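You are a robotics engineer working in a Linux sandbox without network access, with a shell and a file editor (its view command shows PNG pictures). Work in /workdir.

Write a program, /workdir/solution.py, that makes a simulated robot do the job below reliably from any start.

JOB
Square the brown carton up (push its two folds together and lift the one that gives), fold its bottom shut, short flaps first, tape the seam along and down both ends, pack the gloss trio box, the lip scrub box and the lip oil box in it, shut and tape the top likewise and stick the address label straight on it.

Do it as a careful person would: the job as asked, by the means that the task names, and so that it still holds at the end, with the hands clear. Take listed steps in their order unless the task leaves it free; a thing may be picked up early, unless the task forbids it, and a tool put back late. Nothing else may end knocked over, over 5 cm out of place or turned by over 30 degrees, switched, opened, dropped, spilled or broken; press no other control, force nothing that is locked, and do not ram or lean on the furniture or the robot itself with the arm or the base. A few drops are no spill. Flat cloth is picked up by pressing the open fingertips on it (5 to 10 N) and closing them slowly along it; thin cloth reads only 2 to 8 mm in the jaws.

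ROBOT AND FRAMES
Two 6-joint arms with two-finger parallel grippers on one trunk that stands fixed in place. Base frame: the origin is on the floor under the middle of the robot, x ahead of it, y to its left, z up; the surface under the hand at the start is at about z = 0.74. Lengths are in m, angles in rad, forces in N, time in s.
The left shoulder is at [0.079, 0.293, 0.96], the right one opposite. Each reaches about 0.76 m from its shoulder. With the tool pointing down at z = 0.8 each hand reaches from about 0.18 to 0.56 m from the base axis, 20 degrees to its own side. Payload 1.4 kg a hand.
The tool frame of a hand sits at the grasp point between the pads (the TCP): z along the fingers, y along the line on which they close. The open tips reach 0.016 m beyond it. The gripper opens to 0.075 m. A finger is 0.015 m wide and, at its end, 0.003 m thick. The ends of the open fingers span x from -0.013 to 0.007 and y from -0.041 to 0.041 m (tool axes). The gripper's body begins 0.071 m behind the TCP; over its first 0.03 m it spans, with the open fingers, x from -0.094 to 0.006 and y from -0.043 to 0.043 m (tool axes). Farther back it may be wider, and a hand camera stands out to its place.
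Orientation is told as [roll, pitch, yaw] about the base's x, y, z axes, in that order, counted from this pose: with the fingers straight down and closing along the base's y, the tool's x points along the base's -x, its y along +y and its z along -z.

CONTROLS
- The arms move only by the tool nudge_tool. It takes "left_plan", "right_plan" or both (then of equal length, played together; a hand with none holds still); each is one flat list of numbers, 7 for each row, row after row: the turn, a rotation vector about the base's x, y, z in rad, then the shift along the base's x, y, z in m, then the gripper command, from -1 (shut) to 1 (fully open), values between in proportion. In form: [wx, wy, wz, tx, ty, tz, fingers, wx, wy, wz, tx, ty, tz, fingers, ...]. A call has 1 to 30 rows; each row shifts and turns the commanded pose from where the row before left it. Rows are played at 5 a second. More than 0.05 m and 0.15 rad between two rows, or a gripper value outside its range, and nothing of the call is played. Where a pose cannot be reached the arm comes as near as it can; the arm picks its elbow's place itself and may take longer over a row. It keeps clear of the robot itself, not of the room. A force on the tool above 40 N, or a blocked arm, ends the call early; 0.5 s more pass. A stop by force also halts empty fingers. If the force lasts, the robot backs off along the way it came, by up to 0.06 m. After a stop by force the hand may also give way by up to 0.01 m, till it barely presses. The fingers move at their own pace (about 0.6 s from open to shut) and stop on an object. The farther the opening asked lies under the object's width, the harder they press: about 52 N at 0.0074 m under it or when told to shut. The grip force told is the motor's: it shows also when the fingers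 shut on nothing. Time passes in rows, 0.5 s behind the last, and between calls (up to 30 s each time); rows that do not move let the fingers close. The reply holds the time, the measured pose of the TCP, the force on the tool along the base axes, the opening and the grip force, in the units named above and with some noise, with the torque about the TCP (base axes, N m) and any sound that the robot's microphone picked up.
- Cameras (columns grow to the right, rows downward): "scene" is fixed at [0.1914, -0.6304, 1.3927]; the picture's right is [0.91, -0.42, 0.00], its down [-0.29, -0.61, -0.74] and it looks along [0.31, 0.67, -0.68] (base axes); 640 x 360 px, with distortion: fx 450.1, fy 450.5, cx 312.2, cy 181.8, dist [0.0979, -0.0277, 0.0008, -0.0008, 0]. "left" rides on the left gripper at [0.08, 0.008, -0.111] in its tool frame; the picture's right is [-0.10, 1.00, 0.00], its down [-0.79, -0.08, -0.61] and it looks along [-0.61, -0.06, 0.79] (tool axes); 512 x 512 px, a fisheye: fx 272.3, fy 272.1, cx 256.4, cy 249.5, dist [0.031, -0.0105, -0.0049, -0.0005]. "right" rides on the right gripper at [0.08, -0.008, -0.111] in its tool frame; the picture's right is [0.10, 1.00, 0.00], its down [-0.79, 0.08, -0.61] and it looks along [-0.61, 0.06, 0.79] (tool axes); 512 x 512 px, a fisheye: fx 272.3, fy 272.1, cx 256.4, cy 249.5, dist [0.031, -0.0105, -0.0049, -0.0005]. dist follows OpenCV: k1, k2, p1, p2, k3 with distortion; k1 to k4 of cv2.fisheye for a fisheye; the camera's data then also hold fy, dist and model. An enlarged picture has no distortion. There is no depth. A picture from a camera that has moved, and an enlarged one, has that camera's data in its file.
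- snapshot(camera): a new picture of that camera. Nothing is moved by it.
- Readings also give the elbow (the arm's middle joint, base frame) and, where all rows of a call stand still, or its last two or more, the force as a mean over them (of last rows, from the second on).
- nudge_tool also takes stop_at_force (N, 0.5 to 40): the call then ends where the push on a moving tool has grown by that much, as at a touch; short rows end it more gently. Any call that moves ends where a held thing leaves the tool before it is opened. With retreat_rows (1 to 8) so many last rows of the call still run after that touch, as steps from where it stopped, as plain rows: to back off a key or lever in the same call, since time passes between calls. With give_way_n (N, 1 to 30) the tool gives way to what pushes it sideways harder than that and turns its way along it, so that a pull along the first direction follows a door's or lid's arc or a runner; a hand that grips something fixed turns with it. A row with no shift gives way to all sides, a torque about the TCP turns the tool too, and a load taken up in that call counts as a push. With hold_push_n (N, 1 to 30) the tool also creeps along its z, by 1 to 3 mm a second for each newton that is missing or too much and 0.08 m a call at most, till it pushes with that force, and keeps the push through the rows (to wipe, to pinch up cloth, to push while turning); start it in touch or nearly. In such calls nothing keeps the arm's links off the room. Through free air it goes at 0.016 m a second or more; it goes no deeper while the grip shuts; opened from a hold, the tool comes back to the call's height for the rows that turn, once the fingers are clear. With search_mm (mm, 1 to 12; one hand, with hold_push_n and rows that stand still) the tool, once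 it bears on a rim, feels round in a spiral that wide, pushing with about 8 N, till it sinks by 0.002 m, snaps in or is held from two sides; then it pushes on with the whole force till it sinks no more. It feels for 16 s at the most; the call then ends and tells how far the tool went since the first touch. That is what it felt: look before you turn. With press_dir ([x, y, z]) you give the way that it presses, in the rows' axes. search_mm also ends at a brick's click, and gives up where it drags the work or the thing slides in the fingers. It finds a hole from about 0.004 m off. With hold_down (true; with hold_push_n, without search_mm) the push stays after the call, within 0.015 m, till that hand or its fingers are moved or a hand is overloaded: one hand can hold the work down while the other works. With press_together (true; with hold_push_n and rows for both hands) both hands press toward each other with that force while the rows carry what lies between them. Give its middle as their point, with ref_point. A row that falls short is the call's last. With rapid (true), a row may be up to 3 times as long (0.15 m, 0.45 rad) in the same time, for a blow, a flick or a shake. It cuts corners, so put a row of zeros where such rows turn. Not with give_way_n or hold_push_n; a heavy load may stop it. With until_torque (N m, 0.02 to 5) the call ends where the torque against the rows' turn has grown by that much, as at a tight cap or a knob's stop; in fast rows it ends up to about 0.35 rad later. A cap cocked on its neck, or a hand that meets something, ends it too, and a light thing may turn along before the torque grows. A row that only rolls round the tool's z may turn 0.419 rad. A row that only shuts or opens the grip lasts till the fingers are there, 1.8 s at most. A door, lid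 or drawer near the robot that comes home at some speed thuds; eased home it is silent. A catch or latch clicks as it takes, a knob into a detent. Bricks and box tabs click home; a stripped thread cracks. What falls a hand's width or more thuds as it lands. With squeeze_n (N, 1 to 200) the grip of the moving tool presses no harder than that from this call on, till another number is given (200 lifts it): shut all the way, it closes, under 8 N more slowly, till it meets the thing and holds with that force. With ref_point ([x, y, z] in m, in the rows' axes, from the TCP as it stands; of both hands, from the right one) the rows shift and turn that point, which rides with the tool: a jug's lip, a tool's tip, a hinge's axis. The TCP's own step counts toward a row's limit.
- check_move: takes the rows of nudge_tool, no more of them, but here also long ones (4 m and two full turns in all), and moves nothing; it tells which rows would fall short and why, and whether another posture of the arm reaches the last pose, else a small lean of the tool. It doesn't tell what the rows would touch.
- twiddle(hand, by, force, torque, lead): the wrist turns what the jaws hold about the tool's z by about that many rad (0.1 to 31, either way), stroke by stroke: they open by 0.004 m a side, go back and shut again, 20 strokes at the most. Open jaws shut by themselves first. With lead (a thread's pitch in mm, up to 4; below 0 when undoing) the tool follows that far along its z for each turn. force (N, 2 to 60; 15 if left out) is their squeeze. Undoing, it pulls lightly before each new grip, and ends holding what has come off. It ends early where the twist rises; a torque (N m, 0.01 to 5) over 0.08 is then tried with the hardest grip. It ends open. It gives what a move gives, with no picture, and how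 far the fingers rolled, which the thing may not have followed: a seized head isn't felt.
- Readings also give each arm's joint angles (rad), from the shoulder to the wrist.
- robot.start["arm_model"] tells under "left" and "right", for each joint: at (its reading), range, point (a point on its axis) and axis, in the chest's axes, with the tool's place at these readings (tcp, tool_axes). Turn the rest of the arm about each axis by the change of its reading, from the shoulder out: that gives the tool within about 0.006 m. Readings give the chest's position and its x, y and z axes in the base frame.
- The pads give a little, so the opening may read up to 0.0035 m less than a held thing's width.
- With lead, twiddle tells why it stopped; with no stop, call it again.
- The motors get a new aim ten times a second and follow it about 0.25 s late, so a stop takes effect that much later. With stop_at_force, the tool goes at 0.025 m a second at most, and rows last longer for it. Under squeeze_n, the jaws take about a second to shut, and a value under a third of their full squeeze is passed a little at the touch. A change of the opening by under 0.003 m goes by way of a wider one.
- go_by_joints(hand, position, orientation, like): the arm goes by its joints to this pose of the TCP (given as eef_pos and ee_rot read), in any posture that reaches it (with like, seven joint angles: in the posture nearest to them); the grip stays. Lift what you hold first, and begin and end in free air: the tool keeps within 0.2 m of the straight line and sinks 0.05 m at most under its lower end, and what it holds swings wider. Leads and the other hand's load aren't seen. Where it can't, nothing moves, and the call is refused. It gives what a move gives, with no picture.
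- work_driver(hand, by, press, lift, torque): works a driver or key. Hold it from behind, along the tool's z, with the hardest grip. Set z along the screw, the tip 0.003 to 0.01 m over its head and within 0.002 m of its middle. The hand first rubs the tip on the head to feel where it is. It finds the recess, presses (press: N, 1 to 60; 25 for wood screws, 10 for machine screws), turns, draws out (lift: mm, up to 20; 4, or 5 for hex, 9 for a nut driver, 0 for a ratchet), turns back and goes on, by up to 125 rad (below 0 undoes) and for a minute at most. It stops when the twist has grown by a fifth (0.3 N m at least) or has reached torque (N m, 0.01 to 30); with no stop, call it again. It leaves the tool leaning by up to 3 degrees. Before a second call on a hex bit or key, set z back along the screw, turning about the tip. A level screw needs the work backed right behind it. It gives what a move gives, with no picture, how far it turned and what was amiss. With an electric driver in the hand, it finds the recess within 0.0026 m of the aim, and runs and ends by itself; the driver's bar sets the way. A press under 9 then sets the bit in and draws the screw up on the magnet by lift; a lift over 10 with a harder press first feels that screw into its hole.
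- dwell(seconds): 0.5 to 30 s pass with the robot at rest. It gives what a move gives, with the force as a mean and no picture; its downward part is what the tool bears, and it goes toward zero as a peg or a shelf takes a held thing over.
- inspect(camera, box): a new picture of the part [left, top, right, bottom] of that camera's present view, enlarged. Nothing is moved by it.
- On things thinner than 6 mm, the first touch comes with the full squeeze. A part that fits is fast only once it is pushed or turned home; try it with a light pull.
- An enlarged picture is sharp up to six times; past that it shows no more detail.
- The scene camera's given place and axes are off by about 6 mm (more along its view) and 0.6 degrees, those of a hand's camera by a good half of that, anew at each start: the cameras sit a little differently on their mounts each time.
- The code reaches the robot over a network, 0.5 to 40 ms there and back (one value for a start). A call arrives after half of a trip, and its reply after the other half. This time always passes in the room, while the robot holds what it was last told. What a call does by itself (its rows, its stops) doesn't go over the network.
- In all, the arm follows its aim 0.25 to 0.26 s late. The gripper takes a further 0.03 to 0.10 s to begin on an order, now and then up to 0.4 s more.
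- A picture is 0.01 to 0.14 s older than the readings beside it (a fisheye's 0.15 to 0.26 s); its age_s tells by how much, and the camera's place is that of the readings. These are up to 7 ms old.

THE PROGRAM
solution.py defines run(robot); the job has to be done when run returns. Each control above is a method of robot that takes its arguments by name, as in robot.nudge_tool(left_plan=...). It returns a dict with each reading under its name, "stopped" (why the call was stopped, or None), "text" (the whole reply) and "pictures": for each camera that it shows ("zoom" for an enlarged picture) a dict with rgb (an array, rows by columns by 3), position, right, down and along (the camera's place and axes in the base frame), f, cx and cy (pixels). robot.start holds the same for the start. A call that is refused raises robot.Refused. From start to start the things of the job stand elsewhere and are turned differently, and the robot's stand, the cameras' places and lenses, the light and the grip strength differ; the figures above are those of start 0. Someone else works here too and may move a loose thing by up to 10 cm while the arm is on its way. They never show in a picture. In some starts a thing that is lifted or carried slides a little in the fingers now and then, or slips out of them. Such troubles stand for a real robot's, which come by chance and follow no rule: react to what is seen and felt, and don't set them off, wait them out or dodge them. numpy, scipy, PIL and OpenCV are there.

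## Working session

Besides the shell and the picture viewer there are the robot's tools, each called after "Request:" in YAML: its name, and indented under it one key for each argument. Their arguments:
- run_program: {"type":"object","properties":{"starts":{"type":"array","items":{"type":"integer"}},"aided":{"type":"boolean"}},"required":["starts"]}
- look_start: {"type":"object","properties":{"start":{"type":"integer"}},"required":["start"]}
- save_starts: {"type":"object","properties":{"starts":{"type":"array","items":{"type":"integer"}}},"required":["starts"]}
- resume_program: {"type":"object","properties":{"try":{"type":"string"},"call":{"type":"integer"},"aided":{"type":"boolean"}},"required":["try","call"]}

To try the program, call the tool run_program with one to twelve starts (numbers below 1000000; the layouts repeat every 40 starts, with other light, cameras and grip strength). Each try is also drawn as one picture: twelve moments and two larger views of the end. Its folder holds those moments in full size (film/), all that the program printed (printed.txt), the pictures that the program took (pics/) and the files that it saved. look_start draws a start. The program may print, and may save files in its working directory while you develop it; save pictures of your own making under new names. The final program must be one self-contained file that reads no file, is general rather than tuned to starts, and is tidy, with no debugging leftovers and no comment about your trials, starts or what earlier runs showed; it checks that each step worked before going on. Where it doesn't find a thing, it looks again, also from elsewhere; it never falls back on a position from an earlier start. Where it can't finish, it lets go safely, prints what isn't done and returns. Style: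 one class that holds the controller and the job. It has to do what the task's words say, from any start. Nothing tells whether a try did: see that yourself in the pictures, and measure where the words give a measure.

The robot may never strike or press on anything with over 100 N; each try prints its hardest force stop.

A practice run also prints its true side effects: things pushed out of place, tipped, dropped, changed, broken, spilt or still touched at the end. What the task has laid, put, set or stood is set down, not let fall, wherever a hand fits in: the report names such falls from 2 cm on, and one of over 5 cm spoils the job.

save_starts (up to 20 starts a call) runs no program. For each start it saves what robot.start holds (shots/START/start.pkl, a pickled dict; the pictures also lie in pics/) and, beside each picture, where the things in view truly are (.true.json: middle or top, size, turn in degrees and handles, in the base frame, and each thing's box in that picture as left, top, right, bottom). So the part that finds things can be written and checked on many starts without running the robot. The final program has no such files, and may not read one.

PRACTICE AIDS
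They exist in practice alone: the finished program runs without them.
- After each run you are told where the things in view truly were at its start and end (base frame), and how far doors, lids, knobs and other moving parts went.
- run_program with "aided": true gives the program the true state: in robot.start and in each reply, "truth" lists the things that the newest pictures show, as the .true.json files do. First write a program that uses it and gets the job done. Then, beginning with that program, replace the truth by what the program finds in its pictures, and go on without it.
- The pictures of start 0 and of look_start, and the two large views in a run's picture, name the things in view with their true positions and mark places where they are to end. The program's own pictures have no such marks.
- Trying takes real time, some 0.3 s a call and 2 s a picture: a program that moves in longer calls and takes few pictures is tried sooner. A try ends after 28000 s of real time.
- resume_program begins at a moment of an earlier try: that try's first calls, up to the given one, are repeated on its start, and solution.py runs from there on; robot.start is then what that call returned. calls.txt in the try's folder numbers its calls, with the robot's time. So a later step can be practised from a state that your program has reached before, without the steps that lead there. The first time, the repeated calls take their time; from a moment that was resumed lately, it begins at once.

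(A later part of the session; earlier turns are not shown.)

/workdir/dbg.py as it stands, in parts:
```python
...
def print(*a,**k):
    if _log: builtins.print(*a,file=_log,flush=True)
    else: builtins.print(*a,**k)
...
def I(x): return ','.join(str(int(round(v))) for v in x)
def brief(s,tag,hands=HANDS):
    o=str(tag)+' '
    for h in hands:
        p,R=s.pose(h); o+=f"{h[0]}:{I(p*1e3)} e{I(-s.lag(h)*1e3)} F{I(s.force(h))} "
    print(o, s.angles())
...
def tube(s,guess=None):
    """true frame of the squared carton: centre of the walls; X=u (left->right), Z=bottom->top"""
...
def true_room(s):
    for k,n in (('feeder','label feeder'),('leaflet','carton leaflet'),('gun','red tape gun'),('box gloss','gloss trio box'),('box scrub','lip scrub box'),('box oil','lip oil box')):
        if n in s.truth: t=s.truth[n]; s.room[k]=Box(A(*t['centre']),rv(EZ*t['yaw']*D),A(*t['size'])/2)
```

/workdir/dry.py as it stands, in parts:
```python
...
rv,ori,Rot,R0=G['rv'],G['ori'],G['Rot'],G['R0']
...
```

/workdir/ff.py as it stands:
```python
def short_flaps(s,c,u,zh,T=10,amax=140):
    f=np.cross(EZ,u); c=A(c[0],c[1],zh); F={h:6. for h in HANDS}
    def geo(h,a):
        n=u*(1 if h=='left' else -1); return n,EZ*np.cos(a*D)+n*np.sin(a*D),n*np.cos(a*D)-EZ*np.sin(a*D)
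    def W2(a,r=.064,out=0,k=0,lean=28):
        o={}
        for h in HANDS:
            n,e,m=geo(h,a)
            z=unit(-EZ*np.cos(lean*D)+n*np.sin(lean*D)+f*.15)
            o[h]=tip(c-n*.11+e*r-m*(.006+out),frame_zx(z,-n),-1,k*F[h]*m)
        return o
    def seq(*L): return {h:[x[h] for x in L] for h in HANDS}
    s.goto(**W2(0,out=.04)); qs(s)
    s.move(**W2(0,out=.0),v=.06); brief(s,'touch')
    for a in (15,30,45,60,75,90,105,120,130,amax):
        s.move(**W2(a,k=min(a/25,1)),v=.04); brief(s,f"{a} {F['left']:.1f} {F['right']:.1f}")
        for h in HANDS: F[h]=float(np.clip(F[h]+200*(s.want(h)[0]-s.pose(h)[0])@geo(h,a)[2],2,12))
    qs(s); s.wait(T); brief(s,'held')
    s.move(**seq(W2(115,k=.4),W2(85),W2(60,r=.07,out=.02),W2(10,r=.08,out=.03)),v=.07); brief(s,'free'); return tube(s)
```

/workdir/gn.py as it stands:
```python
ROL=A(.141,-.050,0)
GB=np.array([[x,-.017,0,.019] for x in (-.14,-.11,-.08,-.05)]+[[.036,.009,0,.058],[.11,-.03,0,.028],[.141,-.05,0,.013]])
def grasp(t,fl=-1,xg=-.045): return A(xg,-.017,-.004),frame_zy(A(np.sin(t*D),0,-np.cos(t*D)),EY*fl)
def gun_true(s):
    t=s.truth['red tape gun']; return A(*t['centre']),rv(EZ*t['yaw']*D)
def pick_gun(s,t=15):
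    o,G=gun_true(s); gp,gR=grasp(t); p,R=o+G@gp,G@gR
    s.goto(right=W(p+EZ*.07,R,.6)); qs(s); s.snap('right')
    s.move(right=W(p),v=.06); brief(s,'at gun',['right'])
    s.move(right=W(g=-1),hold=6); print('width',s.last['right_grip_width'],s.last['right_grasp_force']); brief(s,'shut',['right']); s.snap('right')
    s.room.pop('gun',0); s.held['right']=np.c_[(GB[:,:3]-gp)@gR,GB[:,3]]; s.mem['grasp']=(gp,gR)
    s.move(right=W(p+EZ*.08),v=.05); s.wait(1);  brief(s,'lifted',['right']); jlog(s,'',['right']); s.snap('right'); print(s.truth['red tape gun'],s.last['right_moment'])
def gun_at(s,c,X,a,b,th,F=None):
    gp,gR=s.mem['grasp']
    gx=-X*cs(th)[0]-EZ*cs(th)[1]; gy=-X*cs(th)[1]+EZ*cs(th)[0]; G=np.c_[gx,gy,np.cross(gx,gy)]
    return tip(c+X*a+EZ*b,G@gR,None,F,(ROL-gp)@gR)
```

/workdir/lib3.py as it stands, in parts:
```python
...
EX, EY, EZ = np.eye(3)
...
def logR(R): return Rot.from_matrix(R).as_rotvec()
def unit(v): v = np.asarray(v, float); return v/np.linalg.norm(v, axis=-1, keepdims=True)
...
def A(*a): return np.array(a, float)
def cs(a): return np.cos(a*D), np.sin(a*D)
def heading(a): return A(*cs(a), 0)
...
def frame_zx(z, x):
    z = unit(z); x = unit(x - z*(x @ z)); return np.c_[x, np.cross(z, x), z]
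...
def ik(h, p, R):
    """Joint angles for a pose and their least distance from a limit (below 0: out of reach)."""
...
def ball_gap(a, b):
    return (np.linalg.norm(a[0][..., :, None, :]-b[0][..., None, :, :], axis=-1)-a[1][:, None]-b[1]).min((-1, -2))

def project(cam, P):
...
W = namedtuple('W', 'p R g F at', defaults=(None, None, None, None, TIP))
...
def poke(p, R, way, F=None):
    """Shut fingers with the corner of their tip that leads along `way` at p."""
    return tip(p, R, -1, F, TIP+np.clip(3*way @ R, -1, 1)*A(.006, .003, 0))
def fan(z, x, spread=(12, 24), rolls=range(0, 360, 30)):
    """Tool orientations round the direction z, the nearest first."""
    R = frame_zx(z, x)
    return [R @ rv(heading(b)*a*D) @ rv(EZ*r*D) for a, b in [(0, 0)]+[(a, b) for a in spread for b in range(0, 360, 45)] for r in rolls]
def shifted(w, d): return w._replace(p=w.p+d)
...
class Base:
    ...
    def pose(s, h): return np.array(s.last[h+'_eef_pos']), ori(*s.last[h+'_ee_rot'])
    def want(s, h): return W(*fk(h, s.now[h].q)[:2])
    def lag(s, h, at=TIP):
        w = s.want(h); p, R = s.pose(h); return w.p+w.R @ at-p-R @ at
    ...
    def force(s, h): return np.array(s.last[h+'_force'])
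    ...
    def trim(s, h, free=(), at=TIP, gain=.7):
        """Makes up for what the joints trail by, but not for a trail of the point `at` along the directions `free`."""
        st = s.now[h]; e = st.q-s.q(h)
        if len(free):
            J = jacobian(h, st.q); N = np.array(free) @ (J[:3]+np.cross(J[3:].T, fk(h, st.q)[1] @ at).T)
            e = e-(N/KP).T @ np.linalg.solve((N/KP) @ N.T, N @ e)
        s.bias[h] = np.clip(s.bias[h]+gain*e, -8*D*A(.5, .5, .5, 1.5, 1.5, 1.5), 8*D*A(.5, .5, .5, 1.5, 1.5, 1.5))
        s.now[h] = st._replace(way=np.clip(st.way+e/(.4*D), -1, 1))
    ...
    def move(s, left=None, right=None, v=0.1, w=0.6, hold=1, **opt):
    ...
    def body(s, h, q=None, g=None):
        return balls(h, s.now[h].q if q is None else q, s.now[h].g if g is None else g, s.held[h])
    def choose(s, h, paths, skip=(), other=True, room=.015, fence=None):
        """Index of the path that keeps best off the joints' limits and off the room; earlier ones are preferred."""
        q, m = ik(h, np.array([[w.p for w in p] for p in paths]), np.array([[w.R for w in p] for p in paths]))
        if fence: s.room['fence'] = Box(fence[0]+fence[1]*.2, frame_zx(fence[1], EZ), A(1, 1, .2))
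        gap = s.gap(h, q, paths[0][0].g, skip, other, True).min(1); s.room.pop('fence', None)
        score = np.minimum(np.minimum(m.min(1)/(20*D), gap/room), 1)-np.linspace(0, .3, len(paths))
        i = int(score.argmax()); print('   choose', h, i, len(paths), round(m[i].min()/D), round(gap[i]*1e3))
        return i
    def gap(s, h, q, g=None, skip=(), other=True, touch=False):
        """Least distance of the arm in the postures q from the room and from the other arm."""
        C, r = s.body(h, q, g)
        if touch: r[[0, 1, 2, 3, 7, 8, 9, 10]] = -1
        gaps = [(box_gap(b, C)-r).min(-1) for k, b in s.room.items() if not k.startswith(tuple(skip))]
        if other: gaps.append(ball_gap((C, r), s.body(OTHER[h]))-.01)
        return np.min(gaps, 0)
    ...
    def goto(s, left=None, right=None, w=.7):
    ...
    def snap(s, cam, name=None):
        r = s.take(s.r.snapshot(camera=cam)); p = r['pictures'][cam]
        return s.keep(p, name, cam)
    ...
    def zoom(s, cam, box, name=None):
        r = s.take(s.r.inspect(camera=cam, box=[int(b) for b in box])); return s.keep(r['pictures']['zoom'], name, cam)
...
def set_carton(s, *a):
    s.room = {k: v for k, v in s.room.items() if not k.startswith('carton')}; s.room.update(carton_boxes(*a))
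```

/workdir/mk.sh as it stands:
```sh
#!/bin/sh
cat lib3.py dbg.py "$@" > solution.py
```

View /workdir/v/m.png

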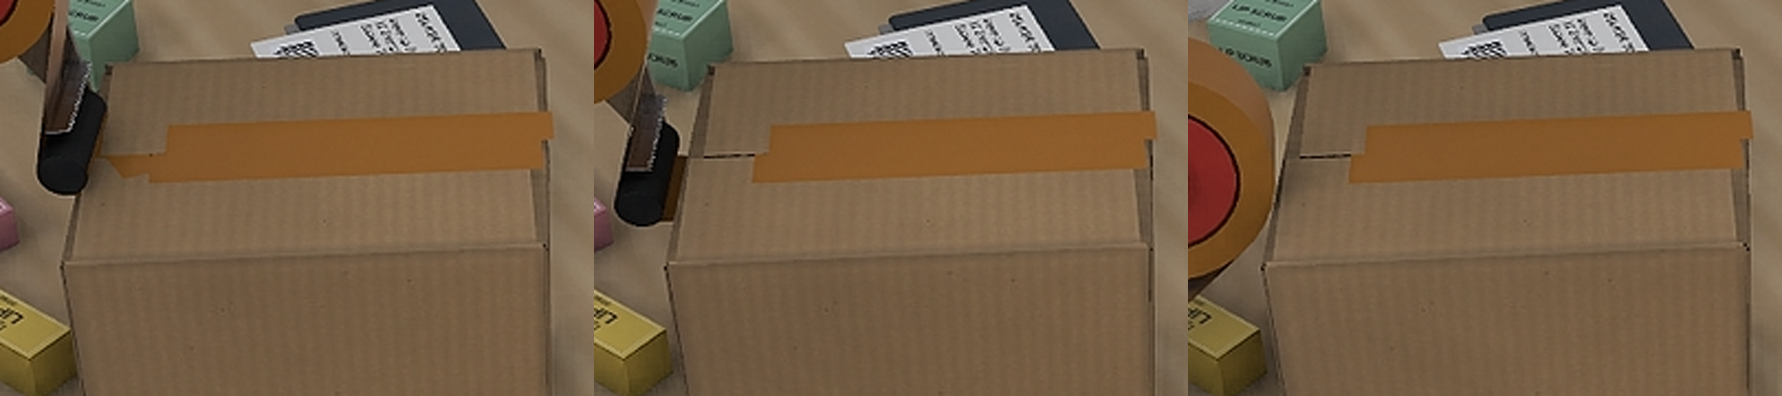

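```bash
cd /workdir
python3 - <<'E'
s=open('gn.py').read()
s=s.replace("[[.036,.009,0,.058],[.11,-.03,0,.028],[.141,-.05,0,.013]]","[[.036+.026*cs(a)[0],.009+.026*cs(a)[1],0,.032] for a in range(0,360,60)]+[[x,y,z,.012] for x,y in ((.141,-.05),(.118,-.034),(.1,-.02)) for z in (-.018,.018)]")
open('gn.py','w').write(s)
E
cat > e14.py <<'E'
def views(s,tag):
    s.zoom('scene',[200,100,400,250],tag)
def look_pose(h,target,dirn,dist,up):
    k=1 if h=='left' else -1
    R=frame_zx(dirn,up)@frame_zx(A(-.3,0,1),EX).T
    return W(target-unit(dirn)*dist-R@A(.08,.008*k,-.111),R,1)
def look(s,h,target,dirs,dist,name):
    C=[look_pose(h,target,d,dist,heading(a)) for d in dirs for a in range(0,360,30)]
    s.goto(**{h:C[s.choose(h,[[x] for x in C],room=.04)]}); p=s.snap(h,name)
    if p: x=project(p,target); s.zoom(h,np.clip([x[0]-110,x[1]-110,x[0]+110,x[1]+110],0,511),name+'z')
def run(robot):
    s=Base(robot); true_room(s); s.room.pop('gun',0)
    c,R=tube(s,(A(.44,-.04,.87),heading(-30))); u=R[:,0]*np.sign(-R[1,0]); c[2]=.923; X=-u; f=np.cross(EZ,u); B=np.c_[X,np.cross(EZ,X),EZ]
    gp,gR=s.mem['grasp']; at=(ROL-gp)@gR; set_carton(s,c,u,.923,(None,None)); s.held['right']=np.c_[(GB[:,:3]-gp)@gR,GB[:,3]]
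    L=s.want('left')
    s.move(left=[L,shifted(L,EZ*.03+X*.03)],v=.05); brief(s,'off')
    path=[gun_at(s,c,X,*x) for x in ((0,.012,78),(.03,.012,62),(.07,.012,47),(.113,.012,40),(.125,-.05,40),(.135,-.05,80))]
    C=fan(-EZ-f*.5+u*.5,f,(12,24)); P=c+f*.06+u*.03
    Q=np.array([ik('right',w.p,w.R)[0] for w in path]); body=s.body('right',Q)
    q,m=ik('left',np.array([poke(P,R,-EZ).p for R in C]),np.array(C))
    g=np.min([ball_gap(s.body('left',q,-1),(b,body[1])) for b in body[0]],0)
    sc=np.minimum(np.minimum(g/.03,m/(20*D)),s.gap('left',q,-1,(),False,True)/.01); i=sc.argmax(); print(i,g[i],m[i]/D,I(q[i]/D)); RL=C[i]
    s.goto(left=poke(P+EZ*.03,RL,-EZ)); s.move(left=[poke(P,RL,-EZ),poke(P,RL,-EZ,-12*EZ)],v=.04); brief(s,'hold')
    def go(a,b,th,n=None,Fn=0,Ft=0*EZ):
        F=Ft+(0 if n is None else n*Fn)
        s.move(right=gun_at(s,c,X,a,b,th,F),left=poke(P,RL,-EZ,-12*EZ-X*(F@X)),v=.04,w=.3)
        print(I((a*1e3,b*1e3,th)),'lag',I(s.lag('right',at)@B*1e3),'rot',I(logR(s.pose('right')[1]@s.want('right').R.T)@B/D),'b',I(s.bias['right']/D*10),'F',I(s.force('right')@B))
        s.trim('right',[] if n is None else [n],at)
    for a,th in ((.01,70),(.03,62),(.05,54),(.07,47),(.09,42),(.105,40)): go(a,.012,th,-EZ,5,X*1.5)
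    views(s,'a'); tube(s,(c,u))
    for k in (10,35,60,85): go(.113+.012*cs(k)[1],.012*cs(k)[0],40,-EZ*cs(k)[0]-X*cs(k)[1],4,X*cs(k)[0]-EZ*cs(k)[1])
    views(s,'b'); tube(s,(c,u))
    for b in (-.012,-.025,-.038,-.05): go(.125,b,40,-X,4,-EZ)
    views(s,'c'); tube(s,(c,u))
    for th in (48,56,64,72,80): go(.116-.0277*cs(th+64.4)[0] if th>52 else .125,-.05,th,-X,3,-EZ)
    views(s,'d'); tube(s,(c,u))
    go(.17,-.05,70); go(.17,.04,70)
    s.goto(right=W(s.want('right').p+A(0,-.3,0),rv(EZ*-.5)@s.want('right').R),w=.4)
    s.move(left=[poke(P,RL,-EZ),poke(P+EZ*.04,RL,-EZ)])
    look(s,'left',c+X*.11,[u-EZ*.6,u-EZ,u-EZ-f*.5],.22,'end')
E
./mk.sh gn.py e14.py; python3 dry.py runs/036_start26/end.pkl | grep -v "lag\|gun \["
```

```text
restored (np.float64(0.002), '/workdir/runs/036_start26/states3.pkl', 220.0)
176 0.03802395218089322 40.40219695891191 -18,39,83,18,138,-30
      ! right {'carton': 0} 61
      ! right {'carton': 0} 54
      ! right {'carton': 0} 49
      ! right {'carton': 0} 45
      ! right {'carton': 0} 43
      ! right {'carton': 0} 43
      ! right {'carton': 0} 43
      ! right {'carton': -1} 44
      ! right {'carton': -1} 43
      ! right {'carton': -1} 43
      ! right {'carton': -1} 40
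      ! right {'carton': -1} 38
      ! right {'carton': -1} 36
      ! right {'carton': -1} 34
      ! right {'carton': -1} 35
      ! right {'carton': 1} 37
      ! right {'carton': -2} 39
      ! right {'carton': -6} 41
      ! right {'carton': -10} 43
      ! right {'carton': 0} 43
   choose left 2 36 32 46
ok 28 calls 60 s
```

```bash
cd /workdir; ls; wc -l lib3.py dbg.py lf.py gn.py e13.py e14.py sq.py fl.py ff.py
```

```text
__pycache__
dbg.py
dev.py
dry.py
dv.py
e1.py
e10.py
e11.py
e12.py
e13.py
e14.py
e2.py
e3.py
e4.py
e5.py
e6.py
e7.py
e8.py
e9.py
ff.py
fl.py
g1.py
gn.py
ik1.py
ik2.py
lf.py
lib.py
lib2.py
lib3.py
maps.py
mk.sh
mont.py
pics
runs
shots
solution.py
sq.py
start0
v
  290 lib3.py
   46 dbg.py
   39 lf.py
   16 gn.py
   25 e13.py
   40 e14.py
   18 sq.py
   22 fl.py
   19 ff.py
  515 total
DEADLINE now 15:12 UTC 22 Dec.
SQUARING WORKS (run 019, e7.py): closed fingers, closing dir along u; left leaning out 25deg (undercut), right leaning in 8deg (overhang); 15N, lift right fold 60mm, then 25N -> opens to 25deg (limited by fold height).
Walls spring back ~62deg (92->30, 117->52): must over-fold to ~152. Opens at 15-20N. Base.save()/states.pkl restores my controller state on resume_program; s.mem for own data.
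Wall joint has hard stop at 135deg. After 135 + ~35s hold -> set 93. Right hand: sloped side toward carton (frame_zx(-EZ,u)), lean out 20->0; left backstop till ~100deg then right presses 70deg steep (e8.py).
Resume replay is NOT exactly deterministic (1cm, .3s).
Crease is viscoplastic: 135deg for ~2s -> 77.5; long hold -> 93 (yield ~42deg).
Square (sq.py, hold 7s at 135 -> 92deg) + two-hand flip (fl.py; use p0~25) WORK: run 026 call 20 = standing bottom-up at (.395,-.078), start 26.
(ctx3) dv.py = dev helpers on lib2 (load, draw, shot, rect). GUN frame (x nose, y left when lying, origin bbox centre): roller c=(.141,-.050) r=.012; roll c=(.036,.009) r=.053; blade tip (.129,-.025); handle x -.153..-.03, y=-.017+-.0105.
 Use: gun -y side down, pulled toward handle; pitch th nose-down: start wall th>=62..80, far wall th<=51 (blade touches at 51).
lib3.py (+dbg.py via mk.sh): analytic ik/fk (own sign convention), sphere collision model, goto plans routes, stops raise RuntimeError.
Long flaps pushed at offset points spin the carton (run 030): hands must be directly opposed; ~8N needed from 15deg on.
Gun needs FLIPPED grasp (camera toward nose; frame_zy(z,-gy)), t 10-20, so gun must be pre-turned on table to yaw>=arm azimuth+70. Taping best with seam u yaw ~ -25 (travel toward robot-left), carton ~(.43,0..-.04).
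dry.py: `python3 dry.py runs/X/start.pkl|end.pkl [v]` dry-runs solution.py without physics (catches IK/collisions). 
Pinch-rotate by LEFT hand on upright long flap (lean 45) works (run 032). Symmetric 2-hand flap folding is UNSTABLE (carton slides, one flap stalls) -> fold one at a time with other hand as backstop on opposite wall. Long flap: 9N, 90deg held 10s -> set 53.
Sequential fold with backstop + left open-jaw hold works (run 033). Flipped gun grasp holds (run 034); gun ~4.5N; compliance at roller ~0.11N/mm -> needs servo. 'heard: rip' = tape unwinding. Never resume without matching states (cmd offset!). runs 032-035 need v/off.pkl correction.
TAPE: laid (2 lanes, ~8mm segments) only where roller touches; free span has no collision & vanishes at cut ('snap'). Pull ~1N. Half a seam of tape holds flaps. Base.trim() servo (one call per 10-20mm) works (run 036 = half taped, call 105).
```

```bash
cd /workdir; cat lib3.py
```

```text
import numpy as np, cv2, json, pickle
from collections import namedtuple
from scipy.spatial.transform import Rotation as Rot
np.set_printoptions(precision=4, suppress=True, linewidth=200)
R0 = np.diag([-1., 1., -1.])
EX, EY, EZ = np.eye(3)
D = np.pi/180
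HANDS = ('left', 'right')
OTHER = {'left': 'right', 'right': 'left'}
TABLE = .74
def rv(v): return cv2.Rodrigues(np.asarray(v, float))[0]
def logR(R): return Rot.from_matrix(R).as_rotvec()
def unit(v): v = np.asarray(v, float); return v/np.linalg.norm(v, axis=-1, keepdims=True)
def ori(roll=0, pitch=0, yaw=0): return Rot.from_euler('xyz', [roll, pitch, yaw]).as_matrix() @ R0
def A(*a): return np.array(a, float)
def cs(a): return np.cos(a*D), np.sin(a*D)
def heading(a): return A(*cs(a), 0)
def frame_zy(z, y):
    z = unit(z); y = unit(y - z*(y @ z)); return np.c_[np.cross(y, z), y, z]
def frame_zx(z, x):
    z = unit(z); x = unit(x - z*(x @ z)); return np.c_[x, np.cross(z, x), z]
def dot(a, b): return (a*b).sum(-1)

ROOT = {'left': A(.06, .3, .96), 'right': A(.06, -.3, .96)}
UPPER, FORE, BEND, LINK, HAND, OFFSET = .264, .2523, 13.76*D, .0739, .1664, .044
LIMITS = np.array([[-140, 140], [-88, 118], [14, 175], [-88, 88], [2, 178], [-118, 118]])*D
def fk(h, q):
    """TCP position and axes, and a point on and the direction of each joint's axis."""
    q1, q2, q3, q4, q5, q6 = np.moveaxis(np.asarray(q, float), -1, 0)[..., None]
    e = np.cos(q1)*EX+np.sin(q1)*EY; n = np.cos(q1)*EY-np.sin(q1)*EX
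    lean = lambda a: np.cos(a)*EZ+np.sin(a)*e
    shoulder = ROOT[h]+.02*e; elbow = shoulder+UPPER*lean(q2); wrist = elbow+FORE*lean(q2+q3-BEND)
    d, up = lean(q2+q3+q4), lean(q2+q3+q4-np.pi/2); knuckle = wrist+LINK*d
    z = d*np.sin(q5)+n*np.cos(q5); y0 = n*np.sin(q5)-d*np.cos(q5)
    x, y = y0*np.sin(q6)-up*np.cos(q6), y0*np.cos(q6)+up*np.sin(q6)
    return (knuckle+HAND*z+OFFSET*x, np.stack([x, y, z], -1),
            np.stack([ROOT[h]+0*e, shoulder, elbow, wrist, knuckle, knuckle], -2), np.stack([EZ+0*e, n, n, n, -up, z], -2))
def ik(h, p, R):
    """Joint angles for a pose and their least distance from a limit (below 0: out of reach)."""
    x, z = R[..., 0], R[..., 2]; k = p-HAND*z-OFFSET*x-ROOT[h]
    q1 = np.arctan2(k[..., 1], k[..., 0]); c, s = np.cos(q1)[..., None], np.sin(q1)[..., None]
    e, n = c*EX+s*EY, c*EY-s*EX
    q5 = np.arccos(np.clip(dot(z, n), -1, 1)); a = np.arctan2(-z[..., 2], dot(z, e))+np.pi/2
    r, t = dot(k, e)-.02-LINK*np.sin(a), k[..., 2]-LINK*np.cos(a)
    cg = (r*r+t*t-UPPER**2-FORE**2)/(2*UPPER*FORE); g = np.arccos(np.clip(cg, -1, 1))
    q2 = np.arctan2(r, t)-np.arctan2(FORE*np.sin(g), UPPER+FORE*np.cos(g))
    up = np.sin(a)[..., None]*EZ-np.cos(a)[..., None]*e
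    q = np.stack([q1, q2, g+BEND, a-q2-g-BEND, q5, np.arctan2(dot(R[..., 1], up), -dot(x, up))], -1)
    return q, np.minimum(q-LIMITS[:, 0], LIMITS[:, 1]-q).min(-1)-np.maximum(cg-1, 0)
def jacobian(h, q):
    p, R, P, Z = fk(h, q); return np.vstack([np.cross(Z, p-P).T, Z.T])

FINGER = np.array([[0, .002, .011, .005], [-.005, .003, -.003, .008], [-.002, .005, -.02, .008], [-.022, .005, -.022, .009],
                   [-.006, .01, -.042, .012], [-.024, .01, -.042, .012], [-.045, .01, -.045, .012]])
PALM = np.array([[x, y, -.072, .018] for x in (-.079, -.044, -.009) for y in (-.028, 0, .028)]
                + [[-.044, 0, z, .032] for z in (-.11, -.14, -.17)]+[[.085, 0, -.12, .024], [.035, 0, -.11, .02]])
def balls(h, q, grip=1., held=None):
    """Spheres that cover the arm, the hand and what it holds: centres (..., n, 3) and radii."""
    p, R, P, Z = fk(h, q); f = FINGER+A(0, .01875*(grip+1), 0, 0)
    T = np.vstack([f, f*A(1, -1, 1, 1), PALM]+([] if held is None else [held]))
    t = np.linspace(.2, 1, 5)[:, None]
    C = [p[..., None, :]+T[:, :3] @ np.swapaxes(R, -1, -2), (P[..., 4, :]-.06*Z[..., 4, :])[..., None, :]]
    C += [P[..., i:i+1, :]*(1-t)+P[..., i+1:i+2, :]*t for i in (2, 1)]
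    return np.concatenate(C, -2), np.r_[T[:, 3], .04, [.042]*5, [.05]*5]
Box = namedtuple('Box', 'c R half')
def box_gap(b, C):
    d = np.abs((C-b.c) @ b.R)-b.half
    return np.linalg.norm(np.maximum(d, 0), axis=-1)+np.minimum(d.max(-1), 0)
def ball_gap(a, b):
    return (np.linalg.norm(a[0][..., :, None, :]-b[0][..., None, :, :], axis=-1)-a[1][:, None]-b[1]).min((-1, -2))

def project(cam, P):
    P = np.asarray(P, float) - cam['position']
    x, y, z = P @ cam['right'], P @ cam['down'], P @ cam['along']
    m = cam.get('model'); k = cam.get('dist')
    if m == 'fisheye':
        r = np.hypot(x, y) + 1e-12; t = np.arctan2(r, z); t2 = t*t
        g = t*(1+t2*(k[0]+t2*(k[1]+t2*(k[2]+t2*k[3]))))/r
        x, y = x*g, y*g
    else:
        x, y = x/z, y/z
        if m == 'radial':
            r2 = x*x+y*y; g = 1+r2*(k[0]+r2*(k[1]+r2*k[4]))
            x, y = x*g+2*k[2]*x*y+k[3]*(r2+2*x*x), y*g+k[2]*(r2+2*y*y)+2*k[3]*x*y
    return np.stack([cam['cx']+cam['f']*x, cam['cy']+cam.get('fy', cam['f'])*y], -1)
def rays(cam, px):
    px = np.asarray(px, float)
    x = (px[..., 0]-cam['cx'])/cam['f']; y = (px[..., 1]-cam['cy'])/cam.get('fy', cam['f'])
    m = cam.get('model'); k = cam.get('dist'); z = np.ones_like(x)
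    if m == 'fisheye':
        r = np.hypot(x, y)+1e-12; t = r.copy()
        for _ in range(8):
            t2 = t*t; t = r/(1+t2*(k[0]+t2*(k[1]+t2*(k[2]+t2*k[3]))))
        x, y, z = x/r*np.sin(t), y/r*np.sin(t), np.cos(t)
    elif m == 'radial':
        x0, y0 = x, y
        for _ in range(8):
            r2 = x*x+y*y; g = 1+r2*(k[0]+r2*(k[1]+r2*k[4]))
            x, y = (x0-2*k[2]*x*y-k[3]*(r2+2*x*x))/g, (y0-k[2]*(r2+2*y*y)-2*k[3]*x*y)/g
    d = x[..., None]*np.asarray(cam['right'])+y[..., None]*np.asarray(cam['down'])+z[..., None]*np.asarray(cam['along'])
    return d/np.linalg.norm(d, axis=-1, keepdims=True)
def on_plane(cam, px, z):
    d = rays(cam, px); o = np.asarray(cam['position'])
    return o + d*((z-o[2])/d[..., 2])[..., None]

KP = A(80, 80, 80, 10, 10, 10)
FRIC = A(.45, 1.25, .9, 1.0, .85, .85)*D
TIP = A(0, 0, .016)
# TCP pose, grip command, and the force F that the tool is to exert at its point `at`
W = namedtuple('W', 'p R g F at', defaults=(None, None, None, None, TIP))
Step = namedtuple('Step', 'q way wrench g')
def tip(p, R, g=None, F=None, at=TIP): return W(p-R @ at, R, g, F, at)
def poke(p, R, way, F=None):
    """Shut fingers with the corner of their tip that leads along `way` at p."""
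    return tip(p, R, -1, F, TIP+np.clip(3*way @ R, -1, 1)*A(.006, .003, 0))
def fan(z, x, spread=(12, 24), rolls=range(0, 360, 30)):
    """Tool orientations round the direction z, the nearest first."""
    R = frame_zx(z, x)
    return [R @ rv(heading(b)*a*D) @ rv(EZ*r*D) for a, b in [(0, 0)]+[(a, b) for a in spread for b in range(0, 360, 45)] for r in rolls]
def shifted(w, d): return w._replace(p=w.p+d)
def pace(n, ease):
    """Fractions of a way of n rows, with a gentle end if asked."""
    t = np.cumsum([1]*int(np.ceil(n-.999))+[.6, .3, .1] if ease and n > 1.5 else [1]*int(np.ceil(n-1e-6))); return t/t[-1]
def seq(*L): return {h: [x[h] for x in L] for h in L[0]}
class Base:
    def __init__(s, robot):
        s.r = robot; s.last = robot.start; s.truth = {}; s.n = 0; s.rng = np.random.default_rng(0)
        s.take(robot.start)
        s.now = {h: Step(None, None, None, float(np.clip(s.last[h+'_grip_width']/0.0375-1, -1, 1)) if s.last[h+'_grasp_force'] < 2 else -1.) for h in HANDS}
        s.cmd = {}; s.bias = {h: np.zeros(6) for h in HANDS}; s.load = {h: (0., A(0, 0, 0)) for h in HANDS}; s.held = {h: None for h in HANDS}
        s.room = {'table': Box(A(.6, 0, TABLE-.1), np.eye(3), A(1, 2, .1)), 'trunk': Box(A(-.06, 0, .87), np.eye(3), A(.2, .2, .025)), 'mast': Box(A(-.1, 0, 1.3), np.eye(3), A(.06, .06, .5))}
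        for h in HANDS: s.sync(h)
        s.mem = {}; s.saved = {}; pickle.dump({k: v for k, v in robot.start.items() if k != 'pictures'}, open('start.pkl', 'wb'))
        if robot.start['time_s'] > 0:
            import glob
            best = (1.5, None)
            for i, f in enumerate(sorted(glob.glob('/workdir/runs/*/states3.pkl'))[::-1][:60]):
                for k, v in pickle.load(open(f, 'rb')).items():
                    d = np.abs(np.array(k)-s.key()); d = d[0]/max(3, k[0]*.05)+d[1:].sum()*30+i*.002
                    if d < best[0]: best = (d, f, k[0], v)
            print('restored', best[:3])
            if best[1]:
                st = pickle.loads(best[3]); st['now'] = {h: Step(*v) for h, v in st['now'].items()}; st['room'] = {k: Box(*v) for k, v in st['room'].items()}
                s.__dict__.update(st); s.take(robot.start)
    def key(s): return (round(s.last['time_s'], 1), *np.round(s.last['left_eef_pos'], 3), *np.round(s.last['right_eef_pos'], 3))
    def save(s):
        st = {k: getattr(s, k) for k in ('cmd', 'bias', 'load', 'held', 'mem', 'truth')}
        pickle.dump({k: v for k, v in s.last.items() if k != 'pictures'}, open('end.pkl', 'wb'))
        st['now'] = {h: tuple(v) for h, v in s.now.items()}; st['room'] = {k: tuple(v) for k, v in s.room.items()}
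        s.saved[s.key()] = pickle.dumps(st); pickle.dump(s.saved, open('states3.pkl', 'wb'))
    def wait(s, t): s.take(s.r.dwell(seconds=t)); s.save()
    def sync(s, h):
        s.cmd[h] = s.pose(h); s.now[h] = Step(s.q(h), np.zeros(6), np.zeros(6), s.now[h].g)
    def take(s, r):
        if 'left_eef_pos' in r: s.last = r
        for t in r.get('truth', []) or []: s.truth[t['name']] = t
        return r
    def pose(s, h): return np.array(s.last[h+'_eef_pos']), ori(*s.last[h+'_ee_rot'])
    def want(s, h): return W(*fk(h, s.now[h].q)[:2])
    def lag(s, h, at=TIP):
        w = s.want(h); p, R = s.pose(h); return w.p+w.R @ at-p-R @ at
    def q(s, h): return ik(h, *s.pose(h))[0]
    def force(s, h): return np.array(s.last[h+'_force'])
    def aim(s, h, st):
        m, at = s.load[h]; R = fk(h, st.q)[1]
        tau = jacobian(h, st.q).T @ (st.wrench+m*np.r_[EZ, np.cross(R @ at, EZ)])
        return fk(h, np.clip(st.q+s.bias[h]+FRIC*st.way+tau/KP, LIMITS[:, 0]+.005, LIMITS[:, 1]-.005))[:2]
    def trim(s, h, free=(), at=TIP, gain=.7):
        """Makes up for what the joints trail by, but not for a trail of the point `at` along the directions `free`."""
        st = s.now[h]; e = st.q-s.q(h)
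        if len(free):
            J = jacobian(h, st.q); N = np.array(free) @ (J[:3]+np.cross(J[3:].T, fk(h, st.q)[1] @ at).T)
            e = e-(N/KP).T @ np.linalg.solve((N/KP) @ N.T, N @ e)
        s.bias[h] = np.clip(s.bias[h]+gain*e, -8*D*A(.5, .5, .5, 1.5, 1.5, 1.5), 8*D*A(.5, .5, .5, 1.5, 1.5, 1.5))
        s.now[h] = st._replace(way=np.clip(st.way+e/(.4*D), -1, 1))
    def step(s, before, q, wrench, g): return Step(q, np.clip(before.way+(q-before.q)/(.15*D), -1, 1), wrench, g)
    def move(s, left=None, right=None, v=0.1, w=0.6, hold=1, **opt):
        paths = {h: (p if isinstance(p, list) else [p]) for h, p in zip(HANDS, (left, right)) if p is not None}
        cur = {h: s.now[h] for h in paths}; steps = []
        for i in range(max(map(len, paths.values()))):
            seg = {}; n = 1
            for h, path in paths.items():
                wp = path[min(i, len(path)-1)]; p0, Ra = fk(h, cur[h].q)[:2]
                p, R = p0 if wp.p is None else wp.p, Ra if wp.R is None else wp.R
                F = np.zeros(3) if wp.F is None else np.array(wp.F, float); wrench = np.r_[F, np.cross(R @ wp.at, F)]
                a, d = logR(R @ Ra.T), p+R @ wp.at-p0-Ra @ wp.at
                seg[h] = (p0+Ra @ wp.at, Ra, d, a, wp.at, cur[h].wrench, wrench, cur[h].g if wp.g is None else float(wp.g))
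                n = max(n, np.linalg.norm(d)/(v/5), np.linalg.norm(a)/(w/5), np.linalg.norm(F-cur[h].wrench[:3])/4)
            for t in pace(n, i == max(map(len, paths.values()))-1):
                for h, (p0, Ra, d, a, at, w0, w1, g) in seg.items():
                    R = rv(a*t) @ Ra; q, m = ik(h, p0+d*t-R @ at, R)
                    if m < -2*D: raise RuntimeError(f'the {h} arm cannot reach {p0+d*t} {I(q/D)}')
                    cur[h] = s.step(cur[h], q, w0+(w1-w0)*t, g)
                steps.append(dict(cur))
        return s.play(steps+[steps[-1]]*hold, **opt)
    def play(s, steps, **opt):
        rows = []; cmd = {h: s.cmd[h] for h in steps[0]}
        for st in steps:
            d = {}
            for h in st:
                p, R = s.aim(h, st[h]); d[h] = np.r_[logR(R @ cmd[h][1].T), p-cmd[h][0]]
            n = int(max(max(np.linalg.norm(x[:3])/.149, np.linalg.norm(x[3:])/.0495) for x in d.values()))+1
            for _ in range(n):
                cmd = {h: (cmd[h][0]+x[3:]/n, rv(x[:3]/n) @ cmd[h][1]) for h, x in d.items()}
                rows.append(({h: [*map(float, x/n), st[h].g] for h, x in d.items()}, cmd, st))
        for i in range(0, len(rows), 30):
            part = rows[i:i+30]
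            r = s.take(s.r.nudge_tool(**{h+'_plan': [x for row in part for x in row[0][h]] for h in cmd}, **opt))
            s.cmd.update(part[-1][1]); s.now.update(part[-1][2])
            if i+30 >= len(rows) and not r['stopped']:
                with open('jl.txt', 'a') as fh:
                    for h in cmd: fh.write(json.dumps([h, s.load[h][0], *[np.round(x, 5).tolist() for x in (s.bias[h], s.now[h].q, s.now[h].way, s.now[h].wrench, s.q(h), np.array([st[h].q for st in ([steps[0]]*6+steps)[-6:]]))]])+'\n')
            for l in r['text'].split('\n'):
                if l and not l.startswith(('time_s', 'left_', 'right_', 'chest', 'left joints', 'right joints', 'truth', 'stops so far')): print('   TXT', l[:300])
            if r['stopped'] or 'out of reach' in r['text']:
                for h in cmd: s.sync(h)
                s.save()
                if 'stop_at_force' in opt: return r
                raise RuntimeError('stopped: '+str(r['stopped']))
        s.save()
        return r
    def body(s, h, q=None, g=None):
        return balls(h, s.now[h].q if q is None else q, s.now[h].g if g is None else g, s.held[h])
    def choose(s, h, paths, skip=(), other=True, room=.015, fence=None):
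        """Index of the path that keeps best off the joints' limits and off the room; earlier ones are preferred."""
        q, m = ik(h, np.array([[w.p for w in p] for p in paths]), np.array([[w.R for w in p] for p in paths]))
        if fence: s.room['fence'] = Box(fence[0]+fence[1]*.2, frame_zx(fence[1], EZ), A(1, 1, .2))
        gap = s.gap(h, q, paths[0][0].g, skip, other, True).min(1); s.room.pop('fence', None)
        score = np.minimum(np.minimum(m.min(1)/(20*D), gap/room), 1)-np.linspace(0, .3, len(paths))
        i = int(score.argmax()); print('   choose', h, i, len(paths), round(m[i].min()/D), round(gap[i]*1e3))
        return i
    def gap(s, h, q, g=None, skip=(), other=True, touch=False):
        """Least distance of the arm in the postures q from the room and from the other arm."""
        C, r = s.body(h, q, g)
        if touch: r[[0, 1, 2, 3, 7, 8, 9, 10]] = -1
        gaps = [(box_gap(b, C)-r).min(-1) for k, b in s.room.items() if not k.startswith(tuple(skip))]
        if other: gaps.append(ball_gap((C, r), s.body(OTHER[h]))-.01)
        return np.min(gaps, 0)
    def route(s, h, goal, g):
        """Postures by which the arm gets to the goal and keeps off everything."""
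        q0 = s.now[h].q; t = np.linspace(0, 1, 14)[:, None]; ends = s.gap(h, np.array([q0, goal]), g)
        def short(*qs):
            Q = np.concatenate([a+(b-a)*t for a, b in zip(qs, qs[1:])]); p = fk(h, Q)[0]
            need = np.minimum(.03, np.minimum(ends[0]+.3*np.linalg.norm(p-p[0], axis=1), ends[1]+.3*np.linalg.norm(p-p[-1], axis=1))-.003)
            return max((need-s.gap(h, Q, g)).max(), 0), sum(np.abs(b-a).max() for a, b in zip(qs, qs[1:]))
        best = (short(q0, goal), [goal]); spread = A(.3, .35, .35, .35, .3, .15)
        for i in range(400):
            if best[0][0] == 0 and (i == 0 or i > 40): break
            if len(best[1]) > 1 and i % 2: base, k = np.array(best[1][:-1]), .3
            else: base, k = q0+(goal-q0)*(A(.5) if i % 4 else A(.1, .9))[:, None]+A(0, -.15, -.1, 0, 0, 0), 1
            via = np.clip(base+k*spread*s.rng.normal(size=base.shape), LIMITS[:, 0]+.1, LIMITS[:, 1]-.1)
            best = min(best, (short(q0, *via, goal), [*via, goal]), key=lambda b: b[0])
        if best[0][0] > .012: raise RuntimeError(f'no free way for the {h} arm {best[0]} {ends}')
        return best[1]
    def goto(s, left=None, right=None, w=.7):
        for h, wp in zip(HANDS, (left, right)):
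            if wp is None: continue
            goal, m = ik(h, wp.p, wp.R)
            if m < 0: raise RuntimeError(f'the {h} arm cannot reach {wp.p} {I(goal/D)}')
            cur = s.now[h]; g = cur.g if wp.g is None else float(wp.g); steps = []
            for q in s.route(h, goal, max(g, cur.g) if s.held[h] is None else g):
                q0 = cur.q; n = max(np.abs(q-q0).max()/(w/5), np.linalg.norm(fk(h, q)[0]-fk(h, q0)[0])/(w*.06), 1)
                for t in pace(n, q is goal):
                    cur = s.step(cur, q0+(q-q0)*t, np.zeros(6), g); steps.append({h: cur})
            s.play(steps+steps[-1:])
    def snap(s, cam, name=None):
        r = s.take(s.r.snapshot(camera=cam)); p = r['pictures'][cam]
        return s.keep(p, name, cam)
    def keep(s, p, name, cam):
        s.n += 1
        name = f"{s.n:02d}_{name or cam}"
        cv2.imwrite(name+'.png', p['rgb'][:, :, ::-1])
        pickle.dump(dict(cam={k: v for k, v in p.items() if k != 'rgb'}, which=cam, last={k: v for k, v in s.last.items() if k not in ('pictures', 'text')}, truth=dict(s.truth), cmd=dict(s.cmd), now={h: tuple(v) for h, v in s.now.items()}), open(name+'.pkl', 'wb'))
        return p
    def zoom(s, cam, box, name=None):
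        r = s.take(s.r.inspect(camera=cam, box=[int(b) for b in box])); return s.keep(r['pictures']['zoom'], name, cam)
    def angles(s):
        return ' '.join(f"{''.join(x[0] for x in n.split()[2:])}={t['now']:.0f}" for n, t in sorted(s.truth.items()) if 'now' in t and abs(t['now']) > 2.5 and 'back wall' not in n and 'left wall' not in n)

def carton_boxes(c, u, up, flaps):
    """Walls and flaps of a standing carton; flaps: (short, long) angles of the upper flaps, None when shut."""
    f = np.cross(EZ, u); R = np.c_[u, f, EZ]; top = up
    B = {'carton': Box(A(c[0], c[1], (TABLE+top)/2), R, A(.114, .084, (top-TABLE)/2))}
    for i, (n, m, a, half, off) in enumerate(((u, f, flaps[0], .08, .11), (-u, f, flaps[0], .08, .11), (f, u, flaps[1], .11, .08), (-f, u, flaps[1], .11, .08))):
        if a is None: continue
        e = EZ*cs(a)[0]-n*cs(a)[1]
        B[f'carton flap {i}'] = Box(A(c[0], c[1], top-.003)+n*(off+.0015)+e*.04, np.c_[m, e, np.cross(m, e)], A(half, .04, .002))
    return B
def set_carton(s, *a):
    s.room = {k: v for k, v in s.room.items() if not k.startswith('carton')}; s.room.update(carton_boxes(*a))
```

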